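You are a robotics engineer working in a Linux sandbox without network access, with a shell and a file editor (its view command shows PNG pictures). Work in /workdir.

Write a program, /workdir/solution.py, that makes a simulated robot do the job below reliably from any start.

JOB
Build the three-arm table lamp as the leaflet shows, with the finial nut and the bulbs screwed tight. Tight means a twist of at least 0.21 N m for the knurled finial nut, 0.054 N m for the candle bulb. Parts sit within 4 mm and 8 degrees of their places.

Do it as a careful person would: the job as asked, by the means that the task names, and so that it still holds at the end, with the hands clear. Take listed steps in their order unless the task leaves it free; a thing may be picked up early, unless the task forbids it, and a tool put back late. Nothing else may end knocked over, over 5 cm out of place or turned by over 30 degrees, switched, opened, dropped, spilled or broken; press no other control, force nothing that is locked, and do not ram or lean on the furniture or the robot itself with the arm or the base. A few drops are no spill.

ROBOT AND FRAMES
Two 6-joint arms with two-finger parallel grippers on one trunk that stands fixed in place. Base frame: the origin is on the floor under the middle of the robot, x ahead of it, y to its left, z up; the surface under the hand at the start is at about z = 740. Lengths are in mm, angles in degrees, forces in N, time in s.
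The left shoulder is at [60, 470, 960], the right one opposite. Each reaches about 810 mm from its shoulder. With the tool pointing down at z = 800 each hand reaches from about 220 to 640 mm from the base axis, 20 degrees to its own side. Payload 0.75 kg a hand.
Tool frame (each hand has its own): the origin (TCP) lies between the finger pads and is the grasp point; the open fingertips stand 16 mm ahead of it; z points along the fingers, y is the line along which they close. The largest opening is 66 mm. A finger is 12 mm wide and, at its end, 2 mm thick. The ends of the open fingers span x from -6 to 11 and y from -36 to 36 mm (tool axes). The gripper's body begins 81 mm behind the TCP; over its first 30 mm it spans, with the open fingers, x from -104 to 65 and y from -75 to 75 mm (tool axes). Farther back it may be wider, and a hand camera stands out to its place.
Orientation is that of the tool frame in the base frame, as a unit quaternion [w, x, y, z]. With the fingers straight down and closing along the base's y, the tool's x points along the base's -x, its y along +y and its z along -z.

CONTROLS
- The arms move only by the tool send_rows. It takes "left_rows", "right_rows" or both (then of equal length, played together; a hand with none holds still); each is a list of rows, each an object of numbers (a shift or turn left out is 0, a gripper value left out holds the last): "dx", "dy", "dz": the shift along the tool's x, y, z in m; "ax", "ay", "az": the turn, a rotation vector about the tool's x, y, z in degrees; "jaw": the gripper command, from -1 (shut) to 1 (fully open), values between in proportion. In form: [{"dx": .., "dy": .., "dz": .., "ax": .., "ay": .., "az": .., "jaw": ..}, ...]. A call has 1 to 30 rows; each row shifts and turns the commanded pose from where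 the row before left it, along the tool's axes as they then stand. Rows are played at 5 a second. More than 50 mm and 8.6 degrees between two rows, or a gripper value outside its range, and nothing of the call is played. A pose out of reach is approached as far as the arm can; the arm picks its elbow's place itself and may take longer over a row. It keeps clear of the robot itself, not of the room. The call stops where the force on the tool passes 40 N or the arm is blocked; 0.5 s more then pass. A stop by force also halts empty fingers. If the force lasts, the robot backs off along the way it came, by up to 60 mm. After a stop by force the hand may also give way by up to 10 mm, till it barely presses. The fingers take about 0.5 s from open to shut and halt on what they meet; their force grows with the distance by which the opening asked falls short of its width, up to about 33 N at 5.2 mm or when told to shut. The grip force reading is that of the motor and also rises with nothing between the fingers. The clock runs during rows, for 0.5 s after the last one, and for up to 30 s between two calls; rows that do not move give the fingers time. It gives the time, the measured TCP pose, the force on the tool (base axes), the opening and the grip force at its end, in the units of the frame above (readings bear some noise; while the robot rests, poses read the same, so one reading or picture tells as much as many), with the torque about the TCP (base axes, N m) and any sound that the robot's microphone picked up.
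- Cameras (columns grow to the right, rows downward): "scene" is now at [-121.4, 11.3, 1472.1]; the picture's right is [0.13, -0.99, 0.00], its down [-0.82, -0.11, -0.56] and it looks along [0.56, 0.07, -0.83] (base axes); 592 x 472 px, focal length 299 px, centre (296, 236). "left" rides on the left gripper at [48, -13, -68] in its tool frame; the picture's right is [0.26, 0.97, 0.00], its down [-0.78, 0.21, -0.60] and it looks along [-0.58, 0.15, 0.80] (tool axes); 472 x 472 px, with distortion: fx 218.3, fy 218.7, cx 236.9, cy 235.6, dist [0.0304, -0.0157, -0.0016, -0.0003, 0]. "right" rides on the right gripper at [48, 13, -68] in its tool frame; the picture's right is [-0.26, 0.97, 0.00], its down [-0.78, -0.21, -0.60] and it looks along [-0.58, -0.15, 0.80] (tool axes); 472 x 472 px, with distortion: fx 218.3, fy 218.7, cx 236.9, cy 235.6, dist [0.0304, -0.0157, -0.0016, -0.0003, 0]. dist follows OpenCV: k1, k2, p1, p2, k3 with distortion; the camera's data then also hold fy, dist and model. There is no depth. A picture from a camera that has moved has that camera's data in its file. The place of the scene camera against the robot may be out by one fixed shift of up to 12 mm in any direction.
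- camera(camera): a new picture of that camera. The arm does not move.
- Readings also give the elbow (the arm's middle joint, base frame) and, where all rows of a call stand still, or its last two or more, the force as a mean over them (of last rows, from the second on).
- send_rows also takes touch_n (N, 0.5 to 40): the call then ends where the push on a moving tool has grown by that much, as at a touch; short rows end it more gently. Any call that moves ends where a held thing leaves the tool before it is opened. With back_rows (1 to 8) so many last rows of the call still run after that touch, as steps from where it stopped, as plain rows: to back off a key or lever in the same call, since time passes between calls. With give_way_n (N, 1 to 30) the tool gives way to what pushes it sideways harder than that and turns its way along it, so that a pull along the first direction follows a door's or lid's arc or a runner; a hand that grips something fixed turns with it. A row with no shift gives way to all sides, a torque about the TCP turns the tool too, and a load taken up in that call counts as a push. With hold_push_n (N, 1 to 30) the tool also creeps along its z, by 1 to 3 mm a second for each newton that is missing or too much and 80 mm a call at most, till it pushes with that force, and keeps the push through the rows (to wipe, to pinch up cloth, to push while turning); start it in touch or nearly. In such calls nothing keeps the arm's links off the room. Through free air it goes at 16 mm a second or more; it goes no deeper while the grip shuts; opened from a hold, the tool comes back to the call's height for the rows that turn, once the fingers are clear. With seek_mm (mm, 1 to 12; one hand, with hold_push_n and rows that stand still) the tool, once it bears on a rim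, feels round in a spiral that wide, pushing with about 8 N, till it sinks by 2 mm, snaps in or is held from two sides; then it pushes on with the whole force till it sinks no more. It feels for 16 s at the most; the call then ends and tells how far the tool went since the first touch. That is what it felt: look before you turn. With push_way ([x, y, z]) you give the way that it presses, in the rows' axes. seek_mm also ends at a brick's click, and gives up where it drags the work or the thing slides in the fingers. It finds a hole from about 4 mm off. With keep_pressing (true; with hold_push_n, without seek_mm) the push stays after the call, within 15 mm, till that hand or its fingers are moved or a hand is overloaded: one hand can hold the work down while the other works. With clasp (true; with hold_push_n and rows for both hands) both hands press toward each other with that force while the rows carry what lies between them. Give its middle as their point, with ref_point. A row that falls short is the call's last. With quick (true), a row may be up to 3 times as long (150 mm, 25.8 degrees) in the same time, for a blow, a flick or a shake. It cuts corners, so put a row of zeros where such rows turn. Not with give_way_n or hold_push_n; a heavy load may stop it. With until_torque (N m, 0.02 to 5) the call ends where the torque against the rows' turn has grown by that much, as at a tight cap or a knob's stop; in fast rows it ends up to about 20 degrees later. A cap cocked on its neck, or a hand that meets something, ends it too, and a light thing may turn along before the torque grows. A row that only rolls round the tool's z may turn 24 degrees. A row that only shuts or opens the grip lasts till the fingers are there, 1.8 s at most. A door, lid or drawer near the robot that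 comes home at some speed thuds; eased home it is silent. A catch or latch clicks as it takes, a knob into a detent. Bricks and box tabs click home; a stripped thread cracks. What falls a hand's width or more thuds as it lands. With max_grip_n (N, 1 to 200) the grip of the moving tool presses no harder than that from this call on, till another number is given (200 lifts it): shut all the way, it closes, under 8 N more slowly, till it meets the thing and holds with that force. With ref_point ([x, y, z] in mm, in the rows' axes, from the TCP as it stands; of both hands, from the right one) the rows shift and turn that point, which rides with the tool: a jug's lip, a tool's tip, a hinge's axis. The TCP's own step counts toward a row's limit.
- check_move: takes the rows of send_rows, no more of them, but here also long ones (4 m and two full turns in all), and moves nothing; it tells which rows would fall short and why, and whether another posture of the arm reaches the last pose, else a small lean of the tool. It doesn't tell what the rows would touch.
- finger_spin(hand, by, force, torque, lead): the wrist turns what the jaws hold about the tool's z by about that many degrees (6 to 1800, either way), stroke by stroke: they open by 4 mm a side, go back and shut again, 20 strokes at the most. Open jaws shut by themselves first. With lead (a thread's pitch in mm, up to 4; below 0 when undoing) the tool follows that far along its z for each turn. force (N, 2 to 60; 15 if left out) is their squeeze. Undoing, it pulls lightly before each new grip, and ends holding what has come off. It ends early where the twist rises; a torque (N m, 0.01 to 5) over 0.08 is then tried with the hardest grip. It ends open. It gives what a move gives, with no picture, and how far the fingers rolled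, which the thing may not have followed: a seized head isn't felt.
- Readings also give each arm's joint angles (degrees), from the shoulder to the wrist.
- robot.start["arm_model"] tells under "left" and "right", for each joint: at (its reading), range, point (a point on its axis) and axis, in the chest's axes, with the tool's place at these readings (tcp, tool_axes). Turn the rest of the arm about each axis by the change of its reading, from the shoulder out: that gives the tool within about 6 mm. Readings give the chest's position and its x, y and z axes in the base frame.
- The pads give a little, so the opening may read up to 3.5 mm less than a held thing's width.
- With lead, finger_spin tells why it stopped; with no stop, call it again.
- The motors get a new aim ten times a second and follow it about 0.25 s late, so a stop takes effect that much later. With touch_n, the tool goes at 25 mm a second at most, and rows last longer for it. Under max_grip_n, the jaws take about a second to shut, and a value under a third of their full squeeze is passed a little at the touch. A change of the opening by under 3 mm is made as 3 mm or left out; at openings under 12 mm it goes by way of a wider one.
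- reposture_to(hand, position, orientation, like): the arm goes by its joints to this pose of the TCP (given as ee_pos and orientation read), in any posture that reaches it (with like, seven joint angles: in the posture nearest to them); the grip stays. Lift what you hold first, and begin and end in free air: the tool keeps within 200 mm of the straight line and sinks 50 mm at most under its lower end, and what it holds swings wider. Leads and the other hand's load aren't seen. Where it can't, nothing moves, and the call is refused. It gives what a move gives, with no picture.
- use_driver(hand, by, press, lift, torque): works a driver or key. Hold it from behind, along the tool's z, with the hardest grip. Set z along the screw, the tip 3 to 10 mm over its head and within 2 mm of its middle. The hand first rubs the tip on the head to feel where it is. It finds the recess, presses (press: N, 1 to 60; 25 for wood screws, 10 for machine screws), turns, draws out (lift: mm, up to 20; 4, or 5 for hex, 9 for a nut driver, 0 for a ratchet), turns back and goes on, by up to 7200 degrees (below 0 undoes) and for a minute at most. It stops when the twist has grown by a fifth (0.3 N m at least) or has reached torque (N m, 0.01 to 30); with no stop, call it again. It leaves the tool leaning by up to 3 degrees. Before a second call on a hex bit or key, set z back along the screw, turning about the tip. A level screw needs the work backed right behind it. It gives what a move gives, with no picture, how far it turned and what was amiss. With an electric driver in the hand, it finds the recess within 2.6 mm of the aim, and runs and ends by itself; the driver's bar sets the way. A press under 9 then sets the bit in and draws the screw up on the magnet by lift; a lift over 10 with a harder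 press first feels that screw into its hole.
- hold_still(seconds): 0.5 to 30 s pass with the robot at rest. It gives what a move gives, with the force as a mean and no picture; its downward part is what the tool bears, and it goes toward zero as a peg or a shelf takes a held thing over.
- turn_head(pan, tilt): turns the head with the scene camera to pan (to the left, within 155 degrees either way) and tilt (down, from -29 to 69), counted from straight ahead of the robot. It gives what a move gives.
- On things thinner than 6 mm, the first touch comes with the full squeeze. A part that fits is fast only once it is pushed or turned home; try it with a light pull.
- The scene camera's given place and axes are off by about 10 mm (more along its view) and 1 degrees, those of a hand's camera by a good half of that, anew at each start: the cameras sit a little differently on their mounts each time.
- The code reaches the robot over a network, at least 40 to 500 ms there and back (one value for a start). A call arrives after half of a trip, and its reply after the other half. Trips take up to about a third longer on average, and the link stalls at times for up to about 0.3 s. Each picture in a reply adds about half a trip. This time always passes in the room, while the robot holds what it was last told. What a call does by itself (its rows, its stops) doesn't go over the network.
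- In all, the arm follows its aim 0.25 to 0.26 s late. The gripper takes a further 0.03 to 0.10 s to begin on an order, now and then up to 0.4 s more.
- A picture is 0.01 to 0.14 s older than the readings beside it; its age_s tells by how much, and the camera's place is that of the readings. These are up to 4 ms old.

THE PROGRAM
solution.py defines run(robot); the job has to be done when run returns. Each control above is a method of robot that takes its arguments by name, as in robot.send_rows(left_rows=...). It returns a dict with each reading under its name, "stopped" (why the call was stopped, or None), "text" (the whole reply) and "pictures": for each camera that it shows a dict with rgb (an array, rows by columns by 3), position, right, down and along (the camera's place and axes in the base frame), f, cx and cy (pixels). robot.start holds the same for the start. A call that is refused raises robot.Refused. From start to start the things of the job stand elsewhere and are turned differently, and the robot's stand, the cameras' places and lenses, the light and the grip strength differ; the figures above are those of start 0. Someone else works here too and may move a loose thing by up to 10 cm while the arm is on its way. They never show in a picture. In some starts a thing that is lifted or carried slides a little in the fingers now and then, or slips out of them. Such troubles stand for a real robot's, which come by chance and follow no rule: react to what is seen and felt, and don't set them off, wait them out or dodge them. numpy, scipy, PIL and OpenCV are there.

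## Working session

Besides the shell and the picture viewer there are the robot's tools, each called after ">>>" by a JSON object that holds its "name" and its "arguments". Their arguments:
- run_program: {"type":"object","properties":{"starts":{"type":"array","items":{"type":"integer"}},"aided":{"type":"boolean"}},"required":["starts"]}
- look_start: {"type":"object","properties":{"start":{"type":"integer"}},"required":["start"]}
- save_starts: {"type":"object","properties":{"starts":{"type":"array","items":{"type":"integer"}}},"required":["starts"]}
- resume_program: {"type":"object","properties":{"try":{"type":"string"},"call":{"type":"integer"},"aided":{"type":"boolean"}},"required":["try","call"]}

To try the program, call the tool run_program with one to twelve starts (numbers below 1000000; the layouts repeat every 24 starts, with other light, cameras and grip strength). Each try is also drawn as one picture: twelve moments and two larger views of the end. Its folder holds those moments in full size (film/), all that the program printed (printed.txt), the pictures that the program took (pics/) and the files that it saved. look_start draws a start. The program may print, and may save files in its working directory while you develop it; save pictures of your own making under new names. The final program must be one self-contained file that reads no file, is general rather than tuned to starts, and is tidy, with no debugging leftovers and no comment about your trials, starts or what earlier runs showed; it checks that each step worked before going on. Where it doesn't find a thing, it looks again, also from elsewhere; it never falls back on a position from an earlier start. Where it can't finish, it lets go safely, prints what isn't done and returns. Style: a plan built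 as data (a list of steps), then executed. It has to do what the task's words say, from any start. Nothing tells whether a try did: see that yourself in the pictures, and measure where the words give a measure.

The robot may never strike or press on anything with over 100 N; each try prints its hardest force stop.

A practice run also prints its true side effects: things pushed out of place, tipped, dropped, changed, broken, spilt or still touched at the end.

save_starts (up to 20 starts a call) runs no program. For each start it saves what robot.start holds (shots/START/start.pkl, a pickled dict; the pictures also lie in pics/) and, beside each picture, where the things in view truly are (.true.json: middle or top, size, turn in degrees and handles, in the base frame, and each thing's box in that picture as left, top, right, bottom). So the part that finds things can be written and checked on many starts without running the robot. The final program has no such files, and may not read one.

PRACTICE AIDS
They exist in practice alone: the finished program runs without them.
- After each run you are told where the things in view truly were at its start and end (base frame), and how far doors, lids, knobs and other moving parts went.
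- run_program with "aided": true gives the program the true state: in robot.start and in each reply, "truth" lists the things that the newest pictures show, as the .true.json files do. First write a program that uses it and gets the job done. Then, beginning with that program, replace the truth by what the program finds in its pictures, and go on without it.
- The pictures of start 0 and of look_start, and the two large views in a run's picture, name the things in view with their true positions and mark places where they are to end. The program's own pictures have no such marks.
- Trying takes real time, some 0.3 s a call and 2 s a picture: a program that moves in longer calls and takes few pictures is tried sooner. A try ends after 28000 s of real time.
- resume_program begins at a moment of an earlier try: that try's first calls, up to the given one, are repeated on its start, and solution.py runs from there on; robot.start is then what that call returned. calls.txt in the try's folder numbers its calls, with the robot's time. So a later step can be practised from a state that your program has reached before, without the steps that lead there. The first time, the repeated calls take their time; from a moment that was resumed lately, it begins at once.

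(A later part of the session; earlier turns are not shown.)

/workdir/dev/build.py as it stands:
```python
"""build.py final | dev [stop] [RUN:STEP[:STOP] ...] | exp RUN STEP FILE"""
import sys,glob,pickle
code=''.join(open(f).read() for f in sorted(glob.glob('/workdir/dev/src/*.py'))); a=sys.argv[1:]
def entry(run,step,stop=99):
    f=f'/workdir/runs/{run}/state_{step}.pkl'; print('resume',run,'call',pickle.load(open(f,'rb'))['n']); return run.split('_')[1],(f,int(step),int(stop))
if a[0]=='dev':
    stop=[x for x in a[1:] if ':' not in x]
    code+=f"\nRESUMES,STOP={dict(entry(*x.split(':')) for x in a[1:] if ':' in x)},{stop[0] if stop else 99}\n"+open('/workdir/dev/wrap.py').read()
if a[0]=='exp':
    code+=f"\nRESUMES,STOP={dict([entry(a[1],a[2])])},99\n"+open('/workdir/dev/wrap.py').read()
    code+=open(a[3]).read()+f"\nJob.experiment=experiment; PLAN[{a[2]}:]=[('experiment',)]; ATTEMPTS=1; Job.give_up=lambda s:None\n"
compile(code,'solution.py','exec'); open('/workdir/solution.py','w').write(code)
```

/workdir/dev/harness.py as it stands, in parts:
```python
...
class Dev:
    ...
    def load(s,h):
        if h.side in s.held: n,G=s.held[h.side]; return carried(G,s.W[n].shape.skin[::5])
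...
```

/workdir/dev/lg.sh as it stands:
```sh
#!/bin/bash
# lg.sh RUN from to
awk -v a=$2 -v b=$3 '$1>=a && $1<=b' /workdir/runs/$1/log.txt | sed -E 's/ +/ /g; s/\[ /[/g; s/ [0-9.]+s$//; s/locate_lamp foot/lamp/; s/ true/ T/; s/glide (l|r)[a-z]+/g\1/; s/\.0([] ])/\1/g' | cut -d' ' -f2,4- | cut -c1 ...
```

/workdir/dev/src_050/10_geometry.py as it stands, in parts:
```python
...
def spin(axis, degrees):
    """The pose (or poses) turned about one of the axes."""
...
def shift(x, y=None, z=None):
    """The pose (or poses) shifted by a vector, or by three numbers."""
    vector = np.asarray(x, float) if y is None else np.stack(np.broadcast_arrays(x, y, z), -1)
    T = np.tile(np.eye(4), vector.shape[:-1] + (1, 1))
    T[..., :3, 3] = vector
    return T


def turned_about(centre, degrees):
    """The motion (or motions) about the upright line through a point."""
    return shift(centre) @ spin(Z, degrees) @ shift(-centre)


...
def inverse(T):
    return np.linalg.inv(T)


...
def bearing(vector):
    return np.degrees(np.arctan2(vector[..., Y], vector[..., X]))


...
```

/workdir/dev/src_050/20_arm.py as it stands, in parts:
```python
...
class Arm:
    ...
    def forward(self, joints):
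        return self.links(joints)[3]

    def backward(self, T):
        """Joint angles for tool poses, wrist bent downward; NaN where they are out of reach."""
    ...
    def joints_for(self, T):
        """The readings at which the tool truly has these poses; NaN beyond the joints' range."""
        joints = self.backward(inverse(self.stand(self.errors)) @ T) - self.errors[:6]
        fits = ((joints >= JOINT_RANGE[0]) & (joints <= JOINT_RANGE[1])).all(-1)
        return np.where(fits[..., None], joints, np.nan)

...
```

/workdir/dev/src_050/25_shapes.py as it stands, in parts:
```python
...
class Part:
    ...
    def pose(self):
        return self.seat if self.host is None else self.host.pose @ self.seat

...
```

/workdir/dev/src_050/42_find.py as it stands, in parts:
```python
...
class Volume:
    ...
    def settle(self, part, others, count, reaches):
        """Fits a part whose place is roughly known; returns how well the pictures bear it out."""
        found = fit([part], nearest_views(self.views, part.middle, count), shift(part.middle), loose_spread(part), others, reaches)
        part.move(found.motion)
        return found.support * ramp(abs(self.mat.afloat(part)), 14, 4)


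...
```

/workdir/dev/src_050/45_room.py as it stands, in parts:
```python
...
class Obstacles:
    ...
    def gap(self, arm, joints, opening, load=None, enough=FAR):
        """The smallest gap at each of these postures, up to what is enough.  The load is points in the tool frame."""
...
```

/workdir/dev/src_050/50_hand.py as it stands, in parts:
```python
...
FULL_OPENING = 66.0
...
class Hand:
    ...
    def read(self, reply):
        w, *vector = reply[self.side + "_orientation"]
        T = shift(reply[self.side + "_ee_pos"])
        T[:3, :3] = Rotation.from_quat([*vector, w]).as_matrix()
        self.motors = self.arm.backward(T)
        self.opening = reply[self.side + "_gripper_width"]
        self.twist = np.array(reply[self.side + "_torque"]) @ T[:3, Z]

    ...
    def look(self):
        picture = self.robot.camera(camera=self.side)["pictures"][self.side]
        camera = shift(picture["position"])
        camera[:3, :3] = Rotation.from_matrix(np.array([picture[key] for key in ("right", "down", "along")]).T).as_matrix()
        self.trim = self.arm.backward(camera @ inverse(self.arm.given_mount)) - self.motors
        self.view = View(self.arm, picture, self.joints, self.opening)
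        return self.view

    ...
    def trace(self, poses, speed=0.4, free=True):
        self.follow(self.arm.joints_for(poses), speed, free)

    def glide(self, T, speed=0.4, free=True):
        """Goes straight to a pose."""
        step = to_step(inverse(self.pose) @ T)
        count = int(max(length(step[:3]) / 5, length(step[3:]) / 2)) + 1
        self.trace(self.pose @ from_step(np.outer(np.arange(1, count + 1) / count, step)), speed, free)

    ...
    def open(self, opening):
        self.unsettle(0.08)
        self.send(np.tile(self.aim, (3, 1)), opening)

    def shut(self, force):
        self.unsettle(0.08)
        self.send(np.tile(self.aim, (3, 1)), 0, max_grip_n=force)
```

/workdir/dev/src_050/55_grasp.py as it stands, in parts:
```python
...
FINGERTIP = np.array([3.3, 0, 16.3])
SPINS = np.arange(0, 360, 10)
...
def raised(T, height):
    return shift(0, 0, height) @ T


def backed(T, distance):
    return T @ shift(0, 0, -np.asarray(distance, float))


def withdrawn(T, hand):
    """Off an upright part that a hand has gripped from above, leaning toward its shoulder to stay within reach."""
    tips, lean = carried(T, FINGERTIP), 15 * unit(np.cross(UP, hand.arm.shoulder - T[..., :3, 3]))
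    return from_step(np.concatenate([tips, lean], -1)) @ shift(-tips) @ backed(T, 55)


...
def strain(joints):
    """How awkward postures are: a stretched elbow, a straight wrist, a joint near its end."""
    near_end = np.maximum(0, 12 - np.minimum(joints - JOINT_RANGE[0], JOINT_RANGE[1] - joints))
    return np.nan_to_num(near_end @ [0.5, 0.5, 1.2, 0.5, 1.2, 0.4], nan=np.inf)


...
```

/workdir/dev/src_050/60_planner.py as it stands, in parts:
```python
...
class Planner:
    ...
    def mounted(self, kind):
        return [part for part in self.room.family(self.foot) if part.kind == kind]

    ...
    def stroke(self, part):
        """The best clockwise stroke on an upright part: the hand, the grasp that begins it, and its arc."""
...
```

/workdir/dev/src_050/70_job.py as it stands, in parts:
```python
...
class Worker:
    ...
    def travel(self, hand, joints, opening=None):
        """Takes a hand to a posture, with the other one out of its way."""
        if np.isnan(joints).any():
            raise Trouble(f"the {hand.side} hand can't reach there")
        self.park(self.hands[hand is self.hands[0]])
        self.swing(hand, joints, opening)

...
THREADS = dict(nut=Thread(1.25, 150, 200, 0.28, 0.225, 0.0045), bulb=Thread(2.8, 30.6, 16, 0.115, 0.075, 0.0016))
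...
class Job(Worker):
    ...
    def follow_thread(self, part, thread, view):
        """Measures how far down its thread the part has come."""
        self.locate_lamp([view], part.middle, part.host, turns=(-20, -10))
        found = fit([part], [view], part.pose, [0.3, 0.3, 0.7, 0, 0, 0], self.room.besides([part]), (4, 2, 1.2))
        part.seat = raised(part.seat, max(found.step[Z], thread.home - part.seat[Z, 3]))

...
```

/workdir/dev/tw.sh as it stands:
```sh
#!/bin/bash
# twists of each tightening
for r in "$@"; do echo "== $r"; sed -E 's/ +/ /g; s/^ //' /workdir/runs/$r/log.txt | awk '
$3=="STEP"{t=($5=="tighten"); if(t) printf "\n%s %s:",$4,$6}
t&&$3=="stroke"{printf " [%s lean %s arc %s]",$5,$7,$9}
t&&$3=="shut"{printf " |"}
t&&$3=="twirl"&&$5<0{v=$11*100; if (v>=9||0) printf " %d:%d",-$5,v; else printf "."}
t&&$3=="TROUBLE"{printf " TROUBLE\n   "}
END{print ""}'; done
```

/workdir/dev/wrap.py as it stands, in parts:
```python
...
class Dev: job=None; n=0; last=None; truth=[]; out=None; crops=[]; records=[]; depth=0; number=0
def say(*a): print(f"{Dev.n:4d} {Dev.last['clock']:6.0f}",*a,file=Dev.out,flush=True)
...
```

View /workdir/dev/a.png

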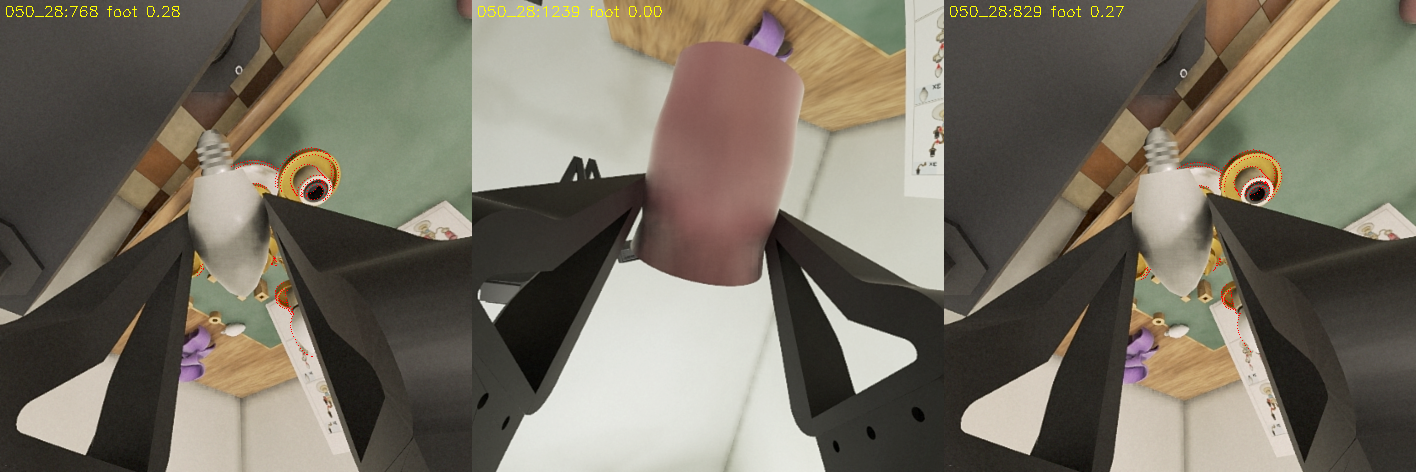

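```bash
cd /workdir/dev; grep -n "STEP 1[1-4]" ../runs/050_start27/log.txt; n=$(grep "STEP 12" ../runs/050_start27/log.txt | awk '{print $1}'); ./lg.sh 050_start27 $((n+70)) 9999 | grep -v "follow_thread\|^[0-9]* gr\|^[0-9]* gl" | cut -c1-110 | head -120
```

```text
448: 377    781 STEP 11 mount nut cpu 57
486: 409    860 STEP 12 tighten nut cpu 59
735: 649   1540 STEP 13 mount pan 1 cpu 81
479 twirl right -39 q6 142 z 921.7 twist 0.08 F [6.8 6.6 -2.2] w 26.9
482 twirl right 280 q6 -138 z 921.8 twist -0.02 F [1.3 1 -2.6] w 41.8
483 lamp [-0 -0.2 1.4 -0.2 -0 -0.1] sup 0.46 T [397 -118 829] tilt 0 err [3.5 1.3 1.4]
487 shut right F [5 4.6 -0.6] w 26.9 20.0
488 twirl right -54 q6 -80 z 919 twist 0.03 F [-5.9 -6.3 0.1] w 26.7
489 twirl right -54 q6 -27 z 918.8 twist 0.05 F [-7.5 -6.2 1.8] w 26.7
490 twirl right -54 q6 26 z 918.5 twist 0.02 F [-1.6 -0.9 -1.6] w 26.7
491 twirl right -54 q6 79 z 918.6 twist 0.08 F [-1.3 0.4 -1.9] w 26.7
492 twirl right -54 q6 133 z 918.2 twist 0.15 F [3.7 3.5 0] w 26.9
493 twirl right -12 q6 145 z 918.2 twist 0.12 F [2.4 1.4 6] w 26.9
496 twirl right 280 q6 -135 z 918.2 twist -0.01 F [3.8 2.7 -1.3] w 41.8
497 lamp [-0.2 0.5 1.3 -0.2 0 -0.9] sup 0.46 T [397 -118 829] tilt 0 err [3.2 1.7 1.3]
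501 shut right F [4.1 5.8 -0.5] w 26.9 20.2
502 twirl right -39 q6 -96 z 919.6 twist 0.14 F [-5.9 -6.4 0.3] w 26.9
503 twirl right -39 q6 -58 z 919.2 twist 0.15 F [-5.9 -6.2 0.7] w 26.9
504 twirl right -39 q6 -21 z 919.2 twist 0.17 F [7.4 6 -0.3] w 26.5
505 STOPPED stopped in row 7 (right hand): the held thing left the tool; the commanded pose is now the measure
505 TROUBLE the right hand was stopped: stopped in row 7 (right hand): the held thing left the tool; the comma
507 stroke nut right lean 0 arc 280 span [677.8 491.3]
508 swing right 1 [384.1 -130.5 971.4] [47 13 91 -2 61 -134] miss [-0.5 -1.2 0.6]
509 lamp [1.9 -7.5 2.3 -0 -0.1 -7.4] sup 0.50 T [399 -125 829] tilt 0 err [3.2 1.5 2.3]
511 lamp [0.4 1.2 0.7 -0.4 0.1 0.1] sup 0.43 T [399 -125 829] tilt 0 err [3.4 2.1 0.7]
514 shut right F [1.3 0.8 1.2] w 26.5 19.7
515 twirl right -62 q6 -74 z 917.1 twist 0.22 F [-7.2 -7 0.3] w 27.2
516 twirl right -23 q6 -51 z 915.7 twist 0.18 F [-3.2 -4.9 3.7] w 26.9
517 twirl right -23 q6 -28 z 915.4 twist 0.08 F [-1.7 -0.6 3.1] w 26.5
518 twirl right -23 q6 -5 z 915.6 twist 0.04 F [4.9 4.8 4] w 23.3
520 twirl right 133 q6 -136 z 916.9 twist -0.03 F [7 6.7 -1.2] w 42.3
521 lamp [0 -1.5 1.1 -0.2 -0 -1] sup 0.44 T [399 -125 829] tilt 0 err [3.6 1 1.1]
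525 shut right F [0.9 -1.9 -3.2] w 26.9 19.9
526 twirl right -23 q6 -112 z 919 twist 0.08 F [-6.4 -9.2 4.2] w 26.5
527 twirl right -23 q6 -89 z 917.3 twist 0.07 F [-3.8 -9 4.3] w 17.9
528 STOPPED stopped in row 5 (right hand): the held thing left the tool; the commanded pose is now the measure
528 TROUBLE the right hand was stopped: stopped in row 5 (right hand): the held thing left the tool; the comma
530 stroke nut right lean 0 arc 280 span [685.7 487.3]
531 swing right 1 [386.2 -137.2 969.3] [46 13 92 -1 61 -135] miss [-0.4 -0.3 -1.3]
532 lamp [-0.4 0.6 1.4 -0.1 -0.1 0.3] sup 0.47 T [399 -125 829] tilt 0 err [3.3 1.8 1.4]
534 lamp [0.6 0.2 0.7 -0.3 0 -0.1] sup 0.42 T [399 -125 829] tilt 0 err [3.7 1.8 0.7]
536 shut right F [1.6 2.3 5] w 26.9 19.9
537 twirl right -62 q6 -74 z 918.8 twist 0.26 F [-2.8 -4.4 -0.4] w 27.0
538 twirl right -16 q6 -59 z 918.1 twist 0.15 F [-8.3 -7.5 2.8] w 26.9
539 twirl right -16 q6 -44 z 918 twist 0.12 F [-6.7 -5.7 1.1] w 26.9
540 twirl right -16 q6 -30 z 918 twist 0.27 F [-3.9 -4.5 0.8] w 26.9
542 twirl right 111 q6 -141 z 917.9 twist 0.01 F [6.3 6.6 -1.2] w 41.8
543 lamp [0.2 0.1 1.3 -0.2 0 -0.2] sup 0.42 T [399 -125 829] tilt 0 err [3.9 2 1.3]
545 shut right F [-6.3 -7 0] w 26.9 19.7
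546 twirl right -14 q6 -122 z 917.8 twist 0.24 F [-5.1 -8.8 5.8] w 27.0
547 twirl right -14 q6 -109 z 916.4 twist 0.04 F [-1.5 -2.5 7.3] w 26.9
548 twirl right -14 q6 -96 z 915.8 twist 0.17 F [0 -0.9 12.1] w 26.7
550 twirl right 43 q6 -138 z 915.3 twist -0.00 F [-1.6 -3.3 0] w 41.7
551 lamp [-0.1 0.2 0.8 -0.2 -0 -0.1] sup 0.44 T [400 -125 829] tilt 0 err [2.9 2 0.8]
555 shut right F [-3.4 -2.6 -0.4] w 26.9 20.5
556 twirl right -14 q6 -123 z 918.7 twist 0.25 F [-0.9 -2.7 3.9] w 26.9
557 twirl right -14 q6 -110 z 918.8 twist 0.15 F [-4.8 -5.2 0.7] w 27.0
558 twirl right -14 q6 -97 z 918.8 twist 0.25 F [0 -1.5 -0.7] w 26.9
560 twirl right 43 q6 -139 z 919.7 twist -0.00 F [6.5 6.2 -0.3] w 41.8
561 lamp [0.4 -0.9 1.1 -0.2 0 -1] sup 0.43 T [400 -125 829] tilt 0 err [3.2 1.2 1.1]
565 shut right F [-2.9 -0.2 0.6] w 26.9 19.6
566 twirl right -14 q6 -123 z 919.2 twist 0.24 F [-1.2 -2.2 3] w 26.9
567 twirl right -14 q6 -110 z 919.4 twist 0.15 F [-1.8 -4.4 2.3] w 27.2
568 twirl right -14 q6 -97 z 919.3 twist 0.24 F [-4.4 -6 2.1] w 26.9
572 lamp [-0.9 0 0.3 -0.2 -0.2 -0] sup 0.45 T [400 -125 829] tilt 0 err [2.8 1.2 0.3]
572 TROUBLE the nut doesn't get tight
572 stroke nut right lean 0 arc 280 span [685.4 487.4]
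573 swing right 1 [385.6 -137.2 969.9] [46 13 92 -2 61 -135] miss [-0.9 -0.5 0.1]
574 lamp [0.3 0.1 0.7 -0.1 -0.1 -0.1] sup 0.46 T [400 -125 829] tilt 0 err [2.9 1.4 0.7]
576 lamp [0.6 0.5 0.9 -0.3 0.1 0.1] sup 0.40 T [400 -125 829] tilt 0 err [3.2 1.6 0.9]
579 shut right F [4.3 4.5 -0.3] w 26.9 19.3
580 twirl right -62 q6 -75 z 918 twist 0.23 F [-7.5 -9 0] w 26.9
581 twirl right -22 q6 -54 z 917.5 twist 0.20 F [-7.2 -7.2 2] w 26.9
582 twirl right -22 q6 -34 z 917 twist 0.17 F [-6.6 -6.7 2.1] w 26.9
583 twirl right -22 q6 -14 z 917.1 twist 0.20 F [-3.9 -3.7 0.8] w 26.4
585 twirl right 127 q6 -141 z 916.2 twist -0.03 F [5.9 5.8 -0.7] w 42.3
586 lamp [0 -0.3 1.2 -0.1 -0 -0.8] sup 0.43 T [400 -125 829] tilt 0 err [3.4 1.6 1.2]
588 shut right F [-0.8 -0.1 0.6] w 26.9 20.1
589 twirl right -22 q6 -114 z 918.2 twist 0.16 F [-7 -8.4 2.4] w 27.0
590 twirl right -22 q6 -93 z 918 twist 0.11 F [8 4.8 0.5] w 21.1
591 STOPPED stopped in row 5 (right hand): the held thing left the tool; the commanded pose is now the measure
591 TROUBLE the right hand was stopped: stopped in row 5 (right hand): the held thing left the tool; the comma
593 stroke nut right lean 0 arc 280 span [685.6 488.2]
594 swing right 1 [388.3 -137.1 972.9] [46 13 92 -1 61 -135] miss [0.8 -0.7 2.2]
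595 lamp [-0.4 -0.1 1.1 -0.2 -0.1 -0.1] sup 0.46 T [400 -125 829] tilt 0 err [3 1.5 1.1]
597 lamp [0.5 0.5 1.1 -0.4 0.1 0.1] sup 0.40 T [400 -125 829] tilt 0 err [3.4 1.6 1.1]
599 shut right F [1.5 0.3 8.6] w 26.9 19.8
600 twirl right -62 q6 -74 z 919.3 twist 0.09 F [-9.5 -12.3 3.7] w 21.9
601 STOPPED stopped in row 7 (right hand): the held thing left the tool; the commanded pose is now the measure
601 TROUBLE the right hand was stopped: stopped in row 7 (right hand): the held thing left the tool; the comma
603 stroke nut right lean 0 arc 280 span [685.4 488.6]
604 swing right 1 [388.6 -137.4 971.5] [46 13 92 -2 61 -135] miss [1 -1.4 0.8]
605 lamp [-5 6.4 0.7 -0.2 -0.1 -8.4] sup 0.43 T [395 -118 829] tilt 0 err [3.5 1.2 0.7]
607 lamp [-0.1 0.1 1 -0.2 -0 -0.3] sup 0.41 T [395 -118 829] tilt 0 err [3.5 1.3 1]
609 shut right F [-1 -1.7 4.7] w 26.9 20.0
610 twirl right -62 q6 -73 z 917.4 twist 0.17 F [-7.9 -8.3 -0.1] w 26.9
611 twirl right -35 q6 -40 z 917.3 twist 0.16 F [-3 -3 1.2] w 26.9
612 twirl right -35 q6 -6 z 917 twist 0.20 F [-2.5 -2.1 3.5] w 27.2
613 twirl right -30 q6 22 z 916.9 twist 0.11 F [5.5 6.5 -0.9] w 26.9
614 twirl right -30 q6 51 z 917.2 twist 0.15 F [1.7 1.9 -4.7] w 26.9
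615 twirl right -30 q6 79 z 917 twist 0.33 F [4.3 3.3 -3.4] w 27.0
616 twirl right -14 q6 92 z 917 twist 0.11 F [4.2 4.7 -0.3] w 27.2
617 twirl right -14 q6 104 z 917 twist 0.25 F [3.7 3.4 -4.7] w 26.9
618 twirl right -14 q6 117 z 916.2 twist 0.09 F [-0.4 -0.7 6.6] w 26.9
621 twirl right 264 q6 -146 z 915.1 twist -0.00 F [7 7.7 -0.7] w 41.8
622 lamp [0.2 0.3 1.1 -0.3 -0 -0.4] sup 0.40 T [395 -118 829] tilt 0 err [3.7 1.5 1.1]
624 shut right F [2.7 3.2 0] w 27.2 19.8
625 twirl right -14 q6 -122 z 917.7 twist 0.20 F [-1.1 -2.1 7.2] w 26.9
626 twirl right -14 q6 -109 z 917 twist 0.13 F [-0.4 -0.9 4.7] w 26.9
627 twirl right -14 q6 -96 z 916.8 twist 0.23 F [-2 -3.2 5.2] w 27.0
629 twirl right 42 q6 -138 z 916.2 twist -0.03 F [5.9 5.2 -1.8] w 42.2
630 lamp [0.1 -0.4 1 -0.2 -0 -0.3] sup 0.41 T [395 -118 829] tilt 0 err [3.7 1.3 1]
634 shut right F [4.5 5.3 -0.4] w 27.2 19.9
635 twirl right -14 q6 -122 z 919.4 twist 0.19 F [-0.6 -2.9 4.7] w 26.7
636 twirl right -14 q6 -109 z 918.7 twist 0.09 F [-0.9 -2 6.9] w 26.9
637 twirl right -14 q6 -97 z 917.8 twist 0.26 F [-3.7 -4 6.2] w 26.9
639 twirl right 42 q6 -139 z 917.8 twist 0.04 F [6.8 7.5 0.6] w 41.8
640 lamp [0.1 0.2 1 -0.2 -0 0] sup 0.42 T [396 -118 829] tilt 0 err [2.9 1.4 1]
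642 shut right F [3.2 3 -1.1] w 27.2 19.9
643 twirl right -14 q6 -121 z 918.2 twist 0.15 F [-7.6 -10.3 2.7] w 26.9
644 twirl right -14 q6 -108 z 917.7 twist 0.12 F [-1.6 -2.4 3] w 26.9
645 twirl right -14 q6 -96 z 917.6 twist 0.24 F [-0.4 -0.1 6.3] w 27.0
649 lamp [-0.9 -0.1 0.4 -0.2 -0.2 0] sup 0.47 T [395 -118 829] tilt 0 err [3.1 1.3 0.4]
```

```bash
cd /workdir/dev; ./tw.sh 050_start24 050_start25 050_start26 050_start27 050_start28 050_start31 | grep -v "bulb" | cut -c1-400; for s in 24 25 26 27 28 31; do grep -m3 " shut " ../runs/050_start$s/log.txt | awk '{printf "%s ", $NF} END {print ""}'; done; cat exp/peck.py | head -30
```

```text
32.4 32.0 32.5 
33.4 32.9 33.9 
33.2 33.3 33.3 
19.9 20.5 20.4 
32.8 33.5 32.8 
30.2 29.9 29.6 
KIND='bead'
def experiment(job):
    _,part,goal=job.planner.choose(KIND); job.take(part,job.planner.next_leg(part,goal)[0]); tr,leg=job.planner.next_leg(part,goal); goal=replace(leg,seat=leg.seat@spin(Z,tr.spin)); hand=tr.hand
    at=lambda height,aim=(0,0,0):shift(aim)@raised(goal.pose,height)@inverse(part.seat)
    views=[]
    def measure():
        views.append(job.examine(hand)); job.locate_lamp(views[:1]+views[1:][-1:],carried(goal.pose,UP*goal.entry),goal.host)
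    job.travel(hand,hand.arm.joints_for(job.planner.viewpoint(hand,goal,at(goal.entry+32)))); measure(); hand.glide(at(goal.entry+28)); hand.glide(at(goal.entry+12)); measure()
    rec=[]; off=lambda:(part.pose-raised(goal.pose,goal.entry))[:3,3]; F=lambda:np.array(Dev.last[hand.side+'_wrist_force'])
    G=sorted(itertools.product(np.arange(-2,2.1,1),repeat=2),key=lambda a:np.hypot(*a))[:21]
    for k,a in enumerate(G+G[:13]):
        aim=(*a,0); hand.glide(at(goal.entry+7,aim)); hand.glide(at(goal.entry+2,aim)); o0,f0=off(),F()
        hand.glide(at(goal.entry-3,aim),.15,free=False); o1,f1=off(),F()
        hand.glide(at(goal.entry+5,aim)); o2=off()
        t=''
        if k%3==2: hand.look(); t=true_of(part)
        say('PECK',np.array(a),o0,o1,f0[2],f1[2],o2,t)bash: ./tw.sh: Permission denied
```

```bash
cd /workdir/dev; export OPENBLAS_NUM_THREADS=1; chmod +x *.sh; cat > exp/torque.py <<'EOF'
def experiment(job):
    nut=job.planner.mounted('nut')[0]; thread=THREADS['nut']
    hand,grasp,arc=job.planner.stroke(nut); arm=hand.arm
    at=lambda G:shift(nut.pose[:3,3])@G
    job.travel(hand,arm.joints_for(withdrawn(at(grasp),hand)),FULL_OPENING); job.follow_thread(nut,thread,hand.look())
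    def grip(G):
        hand.glide(raised(at(G),5)); job.follow_thread(nut,thread,hand.look()); hand.settle(at(G)); hand.shut(200)
    def trial(name,G,step=5,n=9,press=0,speed=.8):
        try:
            grip(G); c=nut.pose[:3,3]; T0=hand.pose; out=[]; z0=hand.pose[2,3]-c[2]
            for k in range(1,n+1):
                hand.trace(shift(0,0,-press)@turned_about(c,-step*np.linspace(k-1,k,4)[1:])@T0,speed,False)
                F=np.array(Dev.last[hand.side+'_wrist_force']); out.append((-hand.twist*100,hand.opening,-(Dev.last[hand.side+'_torque'][2]+np.cross((hand.pose[:3,3]-c)/1000,F)[2])*100))
            o=np.array(out); say('TRIAL',name,f'z {z0:.1f} twist',o[:,0].round().astype(int),'vert',o[:,2].round().astype(int),'w',o[:,1],'drift',(inverse(hand.pose)@[*c,1])[:2]-(inverse(T0)@[*c,1])[:2])
        except Trouble as t: say('TRIAL',name,'trouble')
        hand.open(44)
    for name,G,kw in [('base',grasp,{}),('deep',raised(grasp,-2),{}),('shallow',raised(grasp,5),{}),('press',grasp,dict(press=5)),
                      ('x+2',grasp@shift(2,0,0),{}),('x-2',grasp@shift(-2,0,0),{}),('knob',raised(grasp,12),{}),('base',grasp,{}),('slow',grasp,dict(speed=.1)),
                      ('tiltx',grasp@shift(FINGERTIP)@spin(X,10)@shift(-FINGERTIP),{})]:
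        trial(name,G,**kw)
    for tq in (.3,.45):
        grip(spin(Z,-140)@grasp); r=job.hands[0].robot.finger_spin(hand=hand.side,by=90,force=60,torque=tq,lead=1.25); hand.read(r); hand.aim=hand.motors.copy(); say('SPIN',r['text'][:900]); hand.open(44)
    hand.open(66); hand.glide(withdrawn(hand.pose,hand))
    obstacles=job.room.obstacles([nut,*job.planner.mounted('cover')])
    for lean,u,h in ((30,5,3.5),(45,9,4.5),(60,9,5.5),(60,15,4.5),(80,12,7.5)):
        best=None
        for flip in (0,180):
            G=spin(Z,SPINS)@shift(-u,0,h)@spin(Y,lean)@spin(Z,flip)@spin(X,180)@shift(-FINGERTIP)
            for g in G:
                P=np.array([backed(at(g),50),raised(at(g),5),at(g),at(spin(Z,-20)@g),at(spin(Z,-45)@g),backed(at(spin(Z,-45)@g),50)]); J=arm.joints_for(P)
                if np.isnan(J).any() or np.abs(np.diff(J,axis=0)).max()>50: continue
                c=strain(J).max()-min(obstacles.gap(arm,J,44).min(),10)+3*(g[2,0]<0)
                if best is None or c<best[0]: best=c,g
        say('LEAN',lean,best and best[0])
        if best and best[0]<3:
            job.travel(hand,arm.joints_for(backed(at(best[1]),50)),44); job.follow_thread(nut,thread,hand.look())
            trial(f'lean{lean} u{u}',best[1]); hand.glide(backed(hand.pose,50)); job.follow_thread(nut,thread,hand.look()); say('HUB',bearing(job.planner.mounted('hub')[0].pose[:3,0]))
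EOF
python3 build.py exp 050_start27 13 exp/torque.py
```

```text
resume 050_start27 call 649
```

>>> {"name": "resume_program", "arguments": {"try": "050_start27", "call": 649, "aided": true}}

```text
start 27: the program ran to its end; ended at 2142 s after 253 calls; force stops 0; side effects: none; picture: runs/051_start27/film.png
truly, at the start (base frame, mm): lamp foot middle [534.0, -45.0, 829.0], turned -91.0 degrees; brass stem middle [403.0, -163.0, 767.0], turned -8.0 degrees; china bead middle [396.0, 43.0, 764.0], turned -91.0 degrees; lamp hub middle [447.0, 107.0, 762.0], turned -91.0 degrees; hub cover middle [395.0, -34.0, 756.0], turned -91.0 degrees; lamp arm middle [400.0, -254.0, 800.0], turned -91.0 degrees; drip pan middle [358.0, 185.0, 755.0], turned -66.0 degrees; candle sleeve middle [537.0, 105.0, 763.0], turned -91.0 degrees; tulip shade middle [367.0, 292.0, 783.0], turned 155.0 degrees; lamp arm middle [495.0, -256.0, 800.0], turned -91.0 degrees; drip pan middle [514.0, 194.0, 755.0], turned -91.0 degrees; candle sleeve middle [631.0, 33.0, 763.0], turned -91.0 degrees; tulip shade middle [487.0, 392.0, 767.0], turned -3.0 degrees; lamp arm middle [590.0, -258.0, 800.0], turned -91.0 degrees; drip pan middle [594.0, 190.0, 755.0], turned -99.0 degrees; candle sleeve middle [537.0, -151.0, 763.0], turned -148.0 degrees
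truly, at the end (base frame, mm): lamp foot middle [402.0, -126.0, 829.0], turned -159.0 degrees; brass stem middle [401.0, -126.0, 803.0], turned 14.0 degrees; china bead middle [402.0, -127.0, 836.0], turned -148.0 degrees; lamp hub middle [402.0, -127.0, 864.0], turned 178.0 degrees; hub cover middle [402.0, -127.0, 892.0], turned -128.0 degrees; lamp arm middle [437.0, -72.0, 883.0], turned 57.0 degrees; drip pan middle [359.0, 186.0, 755.0], turned -66.0 degrees; candle sleeve middle [538.0, 106.0, 763.0], turned -91.0 degrees; tulip shade middle [368.0, 293.0, 783.0], turned 155.0 degrees; lamp arm middle [432.0, -184.0, 883.0], turned -62.0 degrees; drip pan middle [515.0, 195.0, 755.0], turned -91.0 degrees; candle sleeve middle [631.0, 34.0, 763.0], turned -91.0 degrees; tulip shade middle [487.0, 392.0, 767.0], turned -3.0 degrees; lamp arm middle [338.0, -124.0, 883.0], turned 178.0 degrees; drip pan middle [595.0, 191.0, 755.0], turned -99.0 degrees; candle sleeve middle [453.0, -240.0, 763.0], turned -159.0 degrees
The lamp is built.
```

```bash
cd /workdir/dev; grep -E "TRIAL|SPIN|LEAN|HUB|TROUBLE|NOTE|STOPPED" -A0 ../runs/051_start27/log.txt | sed -E 's/ +/ /g' | cut -c1-330; grep -A14 "SPIN" ../runs/051_start27/log.txt | cut -c1-250 | head -50
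```

```text
 664 1573 TRIAL base z 18.9 twist [16 10 20 23 19 12 18 24 20] vert [-17 -10 -21 -24 -22 -13 -19 -24 -20] w [27.0 26.9 26.9 26.5 26.9 26.5 26.7 26.9 27.0] drift [-3.8 -0.5]
--
 680 1608 TRIAL deep z 16.9 twist [15 7 10 33 17 8 13 20 25] vert [-16 -8 -10 -34 -16 -9 -14 -19 -25] w [27.2 27.0 26.9 26.7 26.9 26.9 26.7 26.9 26.9] drift [-3.0 0.1]
--
 696 1644 TRIAL shallow z 22.2 twist [20 13 12 23 20 17 10 22 21] vert [-21 -14 -13 -23 -20 -18 -11 -23 -21] w [27.2 27.0 26.9 26.7 26.7 26.7 26.9 26.9 26.9] drift [-2.8 -0.3]
--
 710 1675 TRIAL press z 17.8 twist [11 14 13 23 23 6 17 14 13] vert [-13 -15 -13 -22 -21 -4 -14 -10 -7] w [27.2 27.0 26.9 26.7 26.7 26.7 26.5 26.4 25.2] drift [-9.0 0.5]
--
 726 1710 TRIAL x+2 z 19.0 twist [19 18 4 17 25 19 15 14 25] vert [-19 -18 -4 -18 -25 -19 -15 -14 -25] w [27.2 27.2 27.0 26.7 26.9 26.9 26.9 26.7 26.9] drift [-1.0 -0.2]
--
 742 1745 TRIAL x-2 z 18.1 twist [20 11 6 11 25 19 13 14 23] vert [-22 -12 -7 -11 -26 -20 -14 -14 -24] w [27.0 27.2 27.0 26.9 26.7 26.9 26.9 26.9 26.9] drift [-2.8 -0.3]
--
 758 1780 TRIAL knob z 31.5 twist [10 14 18 13 10 18 13 13 14] vert [-11 -16 -19 -14 -11 -17 -13 -15 -15] w [17.3 17.3 17.3 17.7 17.3 17.3 17.7 17.7 17.3] drift [-0.6 -0.3]
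--
 772 1811 TRIAL base z 17.8 twist [26 19 16 14 19 22 13 8 24] vert [-28 -20 -17 -15 -20 -23 -15 -8 -26] w [27.0 27.2 27.0 26.9 26.9 26.9 26.9 26.9 26.9] drift [-0.5 -0.1]
--
 788 1859 TRIAL slow z 18.8 twist [15 11 12 8 14 16 8 17 20] vert [-15 -10 -12 -7 -12 -14 -6 -15 -18] w [27.0 27.2 27.2 26.9 26.7 26.5 26.4 26.2 26.2] drift [-5.8 0.5]
--
 804 1894 TRIAL tiltx z 19.2 twist [25 18 15 12 7 13 22 9 12] vert [-25 -17 -16 -13 -8 -12 -21 -10 -11] w [27.9 28.1 28.1 27.9 27.7 27.5 27.5 27.5 27.5] drift [-3.8 -0.3]
--
 812 1934 STOPPED the grip shut on nothing
 812 1934 SPIN clock: 1933.6
--
 821 1963 SPIN clock: 1963.0
--
 824 1970 LEAN 30 -10.0
--
 842 2010 TRIAL lean30 u5 z 16.2 twist [ 9 10 24 14 1 15 20 15 7] vert [-24 -34 -36 -35 -18 -26 -34 -31 -17] w [27.0 26.9 26.9 26.9 26.7 26.9 26.9 27.0 26.5] drift [-3.1 -0.4]
--
 845 2015 HUB -42.85969895819914
 845 2015 LEAN 45 -10.0
--
 861 2048 TRIAL lean45 u9 z 14.6 twist [18 7 9 9 10 11 15 16 16] vert [-35 -21 -28 -33 -27 -19 -28 -26 -16] w [26.9 26.5 26.4 26.4 25.2 24.5 24.1 24.1 23.8] drift [-6.8 -0.1]
--
 864 2052 HUB -43.85706876040817
 864 2052 LEAN 60 0.9683418273925781
--
 880 2092 TRIAL lean60 u9 z 11.1 twist [ 8 5 17 9 16 17 10 8 8] vert [-36 -34 -38 -30 -32 -36 -32 -34 -28] w [26.9 26.7 26.5 26.4 26.2 26.4 26.0 25.3 24.8] drift [-0.0 -7.9]
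--
 883 2096 HUB -45.1288136983602
 883 2096 LEAN 60 2.1399002075195312
--
 899 2136 TRIAL lean60 u15 z 14.9 twist [ 3 5 11 8 8 16 10 13 8] vert [-18 -8 -30 -25 -28 -36 -27 -29 -27] w [25.2 24.5 24.1 24.0 23.6 23.6 23.6 23.5 23.5] drift [0.6 6.3]
--
 902 2142 HUB -55.333176271772295
 902 2142 LEAN 80 8.459409355173705
 812   1934 SPIN clock: 1933.6
left_ee_pos: [296.4, 469.1, 1082.6]
left_orientation: [0.01, -0.002, 1.0, -0.006]
left_wrist_force: [0.5, -0.2, 0.1]
left_mean force: [-0.04, -0.07, -0.15]
left_torque: [-0.01, 0.04, -0.01]
left_gripper_width: 62.6
left_gripper_force: 0.0
left_joint angles: [-0.5, -23.8, 0.0, 109.3, 0.7, 93.4, -0.3]
left_elbow: [-6.9, 469.0, 1259.1]
right_ee_pos: [414.3, -133.7, 919.0]
right_orientation: [0.011, 0.614, 0.789, -0.005]
right_wrist_force: [-2.2, -2.4, -0.1]
right_mean force: [-1.37, -1.81, 0.57]
right_torque: [0.04, -0.01, 0.0]
--
 821   1963 SPIN clock: 1963.0
left_ee_pos: [296.4, 469.1, 1082.6]
left_orientation: [0.01, -0.002, 1.0, -0.006]
left_wrist_force: [-0.6, -1.0, -0.8]
left_mean force: [-0.19, -0.02, -0.06]
left_torque: [0.01, -0.02, -0.01]
left_gripper_width: 62.6
left_gripper_force: 0.1
left_joint angles: [-0.5, -23.8, 0.0, 109.3, 0.7, 93.4, -0.3]
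left_elbow: [-6.9, 469.0, 1259.1]
right_ee_pos: [403.1, -116.7, 920.9]
right_orientation: [0.011, 0.414, 0.91, -0.006]
right_wrist_force: [6.1, 7.0, -0.9]
right_mean force: [6.25, 6.38, -0.7]
right_torque: [-0.16, 0.09, 0.0]
```

```bash
cd /workdir/dev; export OPENBLAS_NUM_THREADS=1; cat > t10.py <<'EOF'
import pickle,glob,sys,os
for run,lo,hi in [a.split(':') for a in sys.argv[1:]]:
    print(run)
    for f in sorted(glob.glob(f'/workdir/runs/{run}/views/*.pkl'),key=lambda f:int(os.path.basename(f)[:-4])):
        n=int(os.path.basename(f)[:-4])
        if int(lo)<=n<=int(hi):
            T=pickle.load(open(f,'rb'))[2]
            print(n,len(T),[(t['name'][-4:],t['centre'][2],t.get('turn',t.get('yaw'))) for t in T if 'nut' in t['name'] or 'foot' in t['name'] or t['name']=='lamp hub'])
print(T[0])
EOF
python3 t10.py 050_start27:400:650 051_start27:0:9999 | cut -c1-260; grep -A32 "SPIN" ../runs/051_start27/log.txt | grep -v "^left\|^right" | cut -c1-300
```

```text
050_start27
409 16 [('foot', 829.0, -112.0), (' hub', 864.0, -133.0)]
412 16 [('foot', 829.0, -112.0), (' hub', 864.0, -133.0)]
414 16 [('foot', 829.0, -112.0), (' hub', 864.0, -133.0)]
427 16 [('foot', 829.0, -112.0), (' hub', 864.0, -133.0)]
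437 16 [('foot', 829.0, -112.0), (' hub', 864.0, -133.0)]
448 16 [('foot', 829.0, -112.0), (' hub', 864.0, -133.0)]
460 16 [('foot', 829.0, -112.0), (' hub', 864.0, -133.0)]
470 16 [('foot', 829.0, -112.0), (' hub', 864.0, -134.0)]
483 16 [('foot', 829.0, -112.0), (' hub', 864.0, -134.0)]
497 16 [('foot', 829.0, -113.0), (' hub', 864.0, -134.0)]
509 16 [('foot', 829.0, -120.0), (' hub', 864.0, -142.0)]
511 16 [('foot', 829.0, -120.0), (' hub', 864.0, -142.0)]
521 16 [('foot', 829.0, -121.0), (' hub', 864.0, -142.0)]
532 16 [('foot', 829.0, -121.0), (' hub', 864.0, -143.0)]
534 16 [('foot', 829.0, -121.0), (' hub', 864.0, -143.0)]
543 16 [('foot', 829.0, -121.0), (' hub', 864.0, -143.0)]
551 16 [('foot', 829.0, -121.0), (' hub', 864.0, -143.0)]
561 16 [('foot', 829.0, -122.0), (' hub', 864.0, -144.0)]
572 16 [('foot', 829.0, -122.0), (' hub', 864.0, -144.0)]
574 16 [('foot', 829.0, -122.0), (' hub', 864.0, -144.0)]
576 16 [('foot', 829.0, -122.0), (' hub', 864.0, -144.0)]
586 16 [('foot', 829.0, -122.0), (' hub', 864.0, -144.0)]
595 16 [('foot', 829.0, -123.0), (' hub', 864.0, -145.0)]
597 16 [('foot', 829.0, -123.0), (' hub', 864.0, -145.0)]
605 16 [('foot', 829.0, -131.0), (' hub', 864.0, -153.0)]
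607 16 [('foot', 829.0, -131.0), (' hub', 864.0, -153.0)]
622 16 [('foot', 829.0, -131.0), (' hub', 864.0, -154.0)]
630 16 [('foot', 829.0, -131.0), (' hub', 864.0, -154.0)]
640 16 [('foot', 829.0, -132.0), (' hub', 864.0, -154.0)]
649 16 [('foot', 829.0, -132.0), (' hub', 864.0, -154.0)]
051_start27
651 16 [('foot', 829.0, -132.0), (' hub', 864.0, -154.0)]
653 16 [('foot', 829.0, -132.0), (' hub', 864.0, -154.0)]
667 16 [('foot', 829.0, -132.0), (' hub', 864.0, -155.0)]
683 16 [('foot', 829.0, -132.0), (' hub', 864.0, -155.0)]
699 16 [('foot', 829.0, -132.0), (' hub', 864.0, -155.0)]
713 16 [('foot', 829.0, -133.0), (' hub', 864.0, -155.0)]
729 16 [('foot', 829.0, -133.0), (' hub', 864.0, -156.0)]
745 16 [('foot', 829.0, -133.0), (' hub', 864.0, -156.0)]
761 16 [('foot', 829.0, -133.0), (' hub', 864.0, -156.0)]
775 16 [('foot', 829.0, -133.0), (' hub', 864.0, -156.0)]
791 16 [('foot', 829.0, -136.0), (' hub', 864.0, -159.0)]
808 16 [('foot', 829.0, -136.0), (' hub', 864.0, -159.0)]
816 16 [('foot', 829.0, -135.0), (' hub', 864.0, -158.0)]
827 16 [('foot', 829.0, -139.0), (' hub', 864.0, -162.0)]
829 16 [('foot', 829.0, -139.0), (' hub', 864.0, -162.0)]
845 16 [('foot', 829.0, -139.0), (' hub', 864.0, -163.0)]
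847 16 [('foot', 829.0, -139.0), (' hub', 864.0, -163.0)]
849 16 [('foot', 829.0, -139.0), (' hub', 864.0, -163.0)]
864 16 [('foot', 829.0, -141.0), (' hub', 864.0, -164.0)]
867 16 [('foot', 829.0, -141.0), (' hub', 864.0, -164.0)]
869 16 [('foot', 829.0, -141.0), (' hub', 864.0, -164.0)]
883 16 [('foot', 829.0, -150.0), (' hub', 864.0, -173.0)]
886 16 [('foot', 829.0, -150.0), (' hub', 864.0, -173.0)]
888 16 [('foot', 829.0, -150.0), (' hub', 864.0, -173.0)]
902 16 [('foot', 829.0, -159.0), (' hub', 864.0, 178.0)]
{'name': 'lamp foot', 'centre': [402.0, -126.0, 829.0], 'size': [132.0, 132.0, 160.0], 'yaw': -159.0, 'tilt': 0, 'foot_top_z': [749.0, 909.0]}
 812   1934 SPIN clock: 1933.6
chest position: [0.0, 0.2, 960.1]
chest axes: [[1.0, 0.0, 0.0], [0.0, 1.0, 0.0], [0.0, 0.0, 1.0]]
head pan, tilt: [-2.4, 41.9]
fingers rolled: 61.0
strokes: 2
stopped: the grip shut on nothing
 815   1946    glide right [ 398.3 -108.9  920.4] miss [-1.0  1.3 -2.8] 0.5 F [-1.5 -0.8  1.1] w 44.2
 816   1946    locate_lamp foot [ 1.9  0.5  0.5 -0.3 -0.4  1.9] sup 0.48 true [ 397.0 -114.0  829.0] tilt 0 err [2.0 2.0 0.5] 0.3s
 816   1946    follow_thread nut [ 0.0 -0.1 -0.4  0.0  0.0  0.0] sup 0.46  0.0s
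 817   1949    glide right [ 401.1 -110.1  916.4] miss [ 0.0 -0.5 -1.7] 0.1 F [2.1 2.8 1.9] w 44.2
 818   1951    glide right [ 400.9 -110.2  916.3] miss [-0.2 -0.6 -1.8] 0.2 F [-3.9 -2.4 -1.0] w 44.2
 819   1953    glide right [ 401.0 -110.3  918.8] miss [-0.1 -0.7  0.7] 0.1 F [ 0.8  0.6 -2.9] w 44.2
 820   1955    shut right F [ 0.9  0.9 -3.9] w 26.9 20.6
 821   1963 SPIN clock: 1963.0
chest position: [0.0, 0.2, 960.1]
chest axes: [[1.0, 0.0, 0.0], [0.0, 1.0, 0.0], [0.0, 0.0, 1.0]]
head pan, tilt: [-2.4, 41.9]
fingers rolled: 90.0
strokes: 2
 824   1970    glide right [ 389.2 -125.9  985.3] miss [-1.1  0.7 10.8] 1.2 F [5.5 5.4 0.1] w 65.8
 824   1970 LEAN 30 -10.0
 826   1979    swing right 1 [ 369.8 -102.2  964.2] [ 62  22  84 -33  73 -89] miss [ 0.3 -1.1  5.4]
 827   1979    locate_lamp foot [-1.6  2.8  1.6 -0.1 -0.2 -4.6] sup 0.51 true [ 394.0 -111.0  829.0] tilt 0 err [3.1 2.1 1.6] 0.3s
 827   1979    follow_thread nut [ 0.3  0.0 -0.1 -0.0  0.0 -0.0] sup 0.58  0.0s
 828   1982    glide right [ 390.8 -105.6  923.2] miss [-0.6  1.3  1.6] 0.4 F [0.2 1.1 2.4] w 43.9
 829   1982    locate_lamp foot [-0.1  0.1  0.7 -0.2 -0.2  0.4] sup 0.53 true [ 394.0 -111.0  829.0] tilt 0 err [3.0 2.0 0.7] 0.1s
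 829   1982    follow_thread nut [ 0.2 -0.0  0.2  0.0  0.0 -0.0] sup 0.48  0.0s
 830   1985    glide right [ 390.5 -107.6  915.3] miss [-0.7 -0.8 -0.6] 0.1 F [ 0.3 -0.3  1.7] w 43.9
```

```bash
cd /workdir/dev; export OPENBLAS_NUM_THREADS=1; cat > exp/torque2.py <<'EOF'
def experiment(job):
    nut=job.planner.mounted('nut')[0]; thread=THREADS['nut']
    hand,grasp,arc=job.planner.stroke(nut); arm=hand.arm; grasp=spin(Z,-100)@grasp
    at=lambda G:shift(nut.pose[:3,3])@G
    job.travel(hand,arm.joints_for(withdrawn(at(grasp),hand)),FULL_OPENING); job.follow_thread(nut,thread,hand.look())
    def trial(G,row,total,tq,look,**kw):
        if look: hand.glide(raised(at(G),5)); job.follow_thread(nut,thread,hand.look())
        hand.glide(at(G),free=False); hand.settle(at(G)); hand.shut(200); T0=hand.pose; c=nut.pose[:,3]; q0=hand.motors[5]; n=round(total/row)
        r=hand.robot.send_rows(**{hand.side+'_rows':[dict(az=row)]*n},until_torque=tq,**kw); hand.read(r)
        hand.aim=hand.motors.copy() if r['stopped'] or kw.get('hold_push_n') else arm.backward(arm.forward(hand.aim)@spin(Z,row*n))
        out=f"{tq}:{'HIT' if r['stopped'] else 'no'}({hand.motors[5]-q0:.0f},{-hand.twist:.2f},dx{((inverse(hand.pose)@c)-(inverse(T0)@c))[0]:.1f},z{T0[2,3]-c[2]:.1f})"
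        hand.open(42); return bool(r['stopped']),out
    for name,G,row,kw in [('base',grasp,24,{}),('base',grasp,6,{}),('deep',raised(grasp,-2.2),24,{}),('deep',raised(grasp,-2.2),8,{}),('shallow',raised(grasp,5),24,{}),
                          ('x',raised(grasp,-1)@shift(2,0,0),24,{}),('quick',raised(grasp,-1),25,dict(quick=True)),('knobpress',raised(grasp,11.5),8,dict(hold_push_n=25))]:
        outs=[]; misses=0; tq=.2
        while misses<2 and tq<.41:
            try: hit,o=trial(G,row,48,round(tq,2),len(outs)%2==0,**kw)
            except Exception as e: say('ERR',repr(e)[:200]); hand.open(44); break
            outs.append(o); misses+=not hit; tq+=.04*hit
        say('TRIAL',name,row,*outs)
    hand.open(66); hand.glide(withdrawn(hand.pose,hand))
EOF
python3 build.py exp 050_start27 13 exp/torque2.py
```

```text
resume 050_start27 call 649
```

>>> {"name": "resume_program", "arguments": {"try": "050_start27", "call": 649, "aided": true}}

```text
start 27: the program ran to its end; ended at 1893 s after 160 calls; force stops 1, the hardest at 40 N; side effects: none; picture: runs/052_start27/film.png
truly, at the start (base frame, mm): lamp foot middle [534.0, -45.0, 829.0], turned -91.0 degrees; brass stem middle [403.0, -163.0, 767.0], turned -8.0 degrees; china bead middle [396.0, 43.0, 764.0], turned -91.0 degrees; lamp hub middle [447.0, 107.0, 762.0], turned -91.0 degrees; hub cover middle [395.0, -34.0, 756.0], turned -91.0 degrees; lamp arm middle [400.0, -254.0, 800.0], turned -91.0 degrees; drip pan middle [358.0, 185.0, 755.0], turned -66.0 degrees; candle sleeve middle [537.0, 105.0, 763.0], turned -91.0 degrees; tulip shade middle [367.0, 292.0, 783.0], turned 155.0 degrees; lamp arm middle [495.0, -256.0, 800.0], turned -91.0 degrees; drip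 pan middle [514.0, 194.0, 755.0], turned -91.0 degrees; candle sleeve middle [631.0, 33.0, 763.0], turned -91.0 degrees; tulip shade middle [487.0, 392.0, 767.0], turned -3.0 degrees; lamp arm middle [590.0, -258.0, 800.0], turned -91.0 degrees; drip pan middle [594.0, 190.0, 755.0], turned -99.0 degrees; candle sleeve middle [537.0, -151.0, 763.0], turned -148.0 degrees
truly, at the end (base frame, mm): lamp foot middle [395.0, -117.0, 829.0], turned -140.0 degrees; brass stem middle [395.0, -117.0, 803.0], turned 33.0 degrees; china bead middle [395.0, -118.0, 836.0], turned -129.0 degrees; lamp hub middle [396.0, -117.0, 864.0], turned -162.0 degrees; hub cover middle [396.0, -117.0, 892.0], turned -108.0 degrees; lamp arm middle [410.0, -55.0, 884.0], turned 77.0 degrees; drip pan middle [358.0, 185.0, 755.0], turned -66.0 degrees; candle sleeve middle [538.0, 106.0, 763.0], turned -91.0 degrees; tulip shade middle [367.0, 292.0, 783.0], turned 155.0 degrees; lamp arm middle [443.0, -161.0, 883.0], turned -43.0 degrees; drip pan middle [514.0, 194.0, 755.0], turned -91.0 degrees; candle sleeve middle [631.0, 34.0, 763.0], turned -91.0 degrees; tulip shade middle [487.0, 392.0, 767.0], turned -3.0 degrees; lamp arm middle [334.0, -136.0, 883.0], turned -163.0 degrees; drip pan middle [594.0, 191.0, 755.0], turned -99.0 degrees; candle sleeve middle [453.0, -241.0, 763.0], turned -159.0 degrees
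The lamp is built.
```

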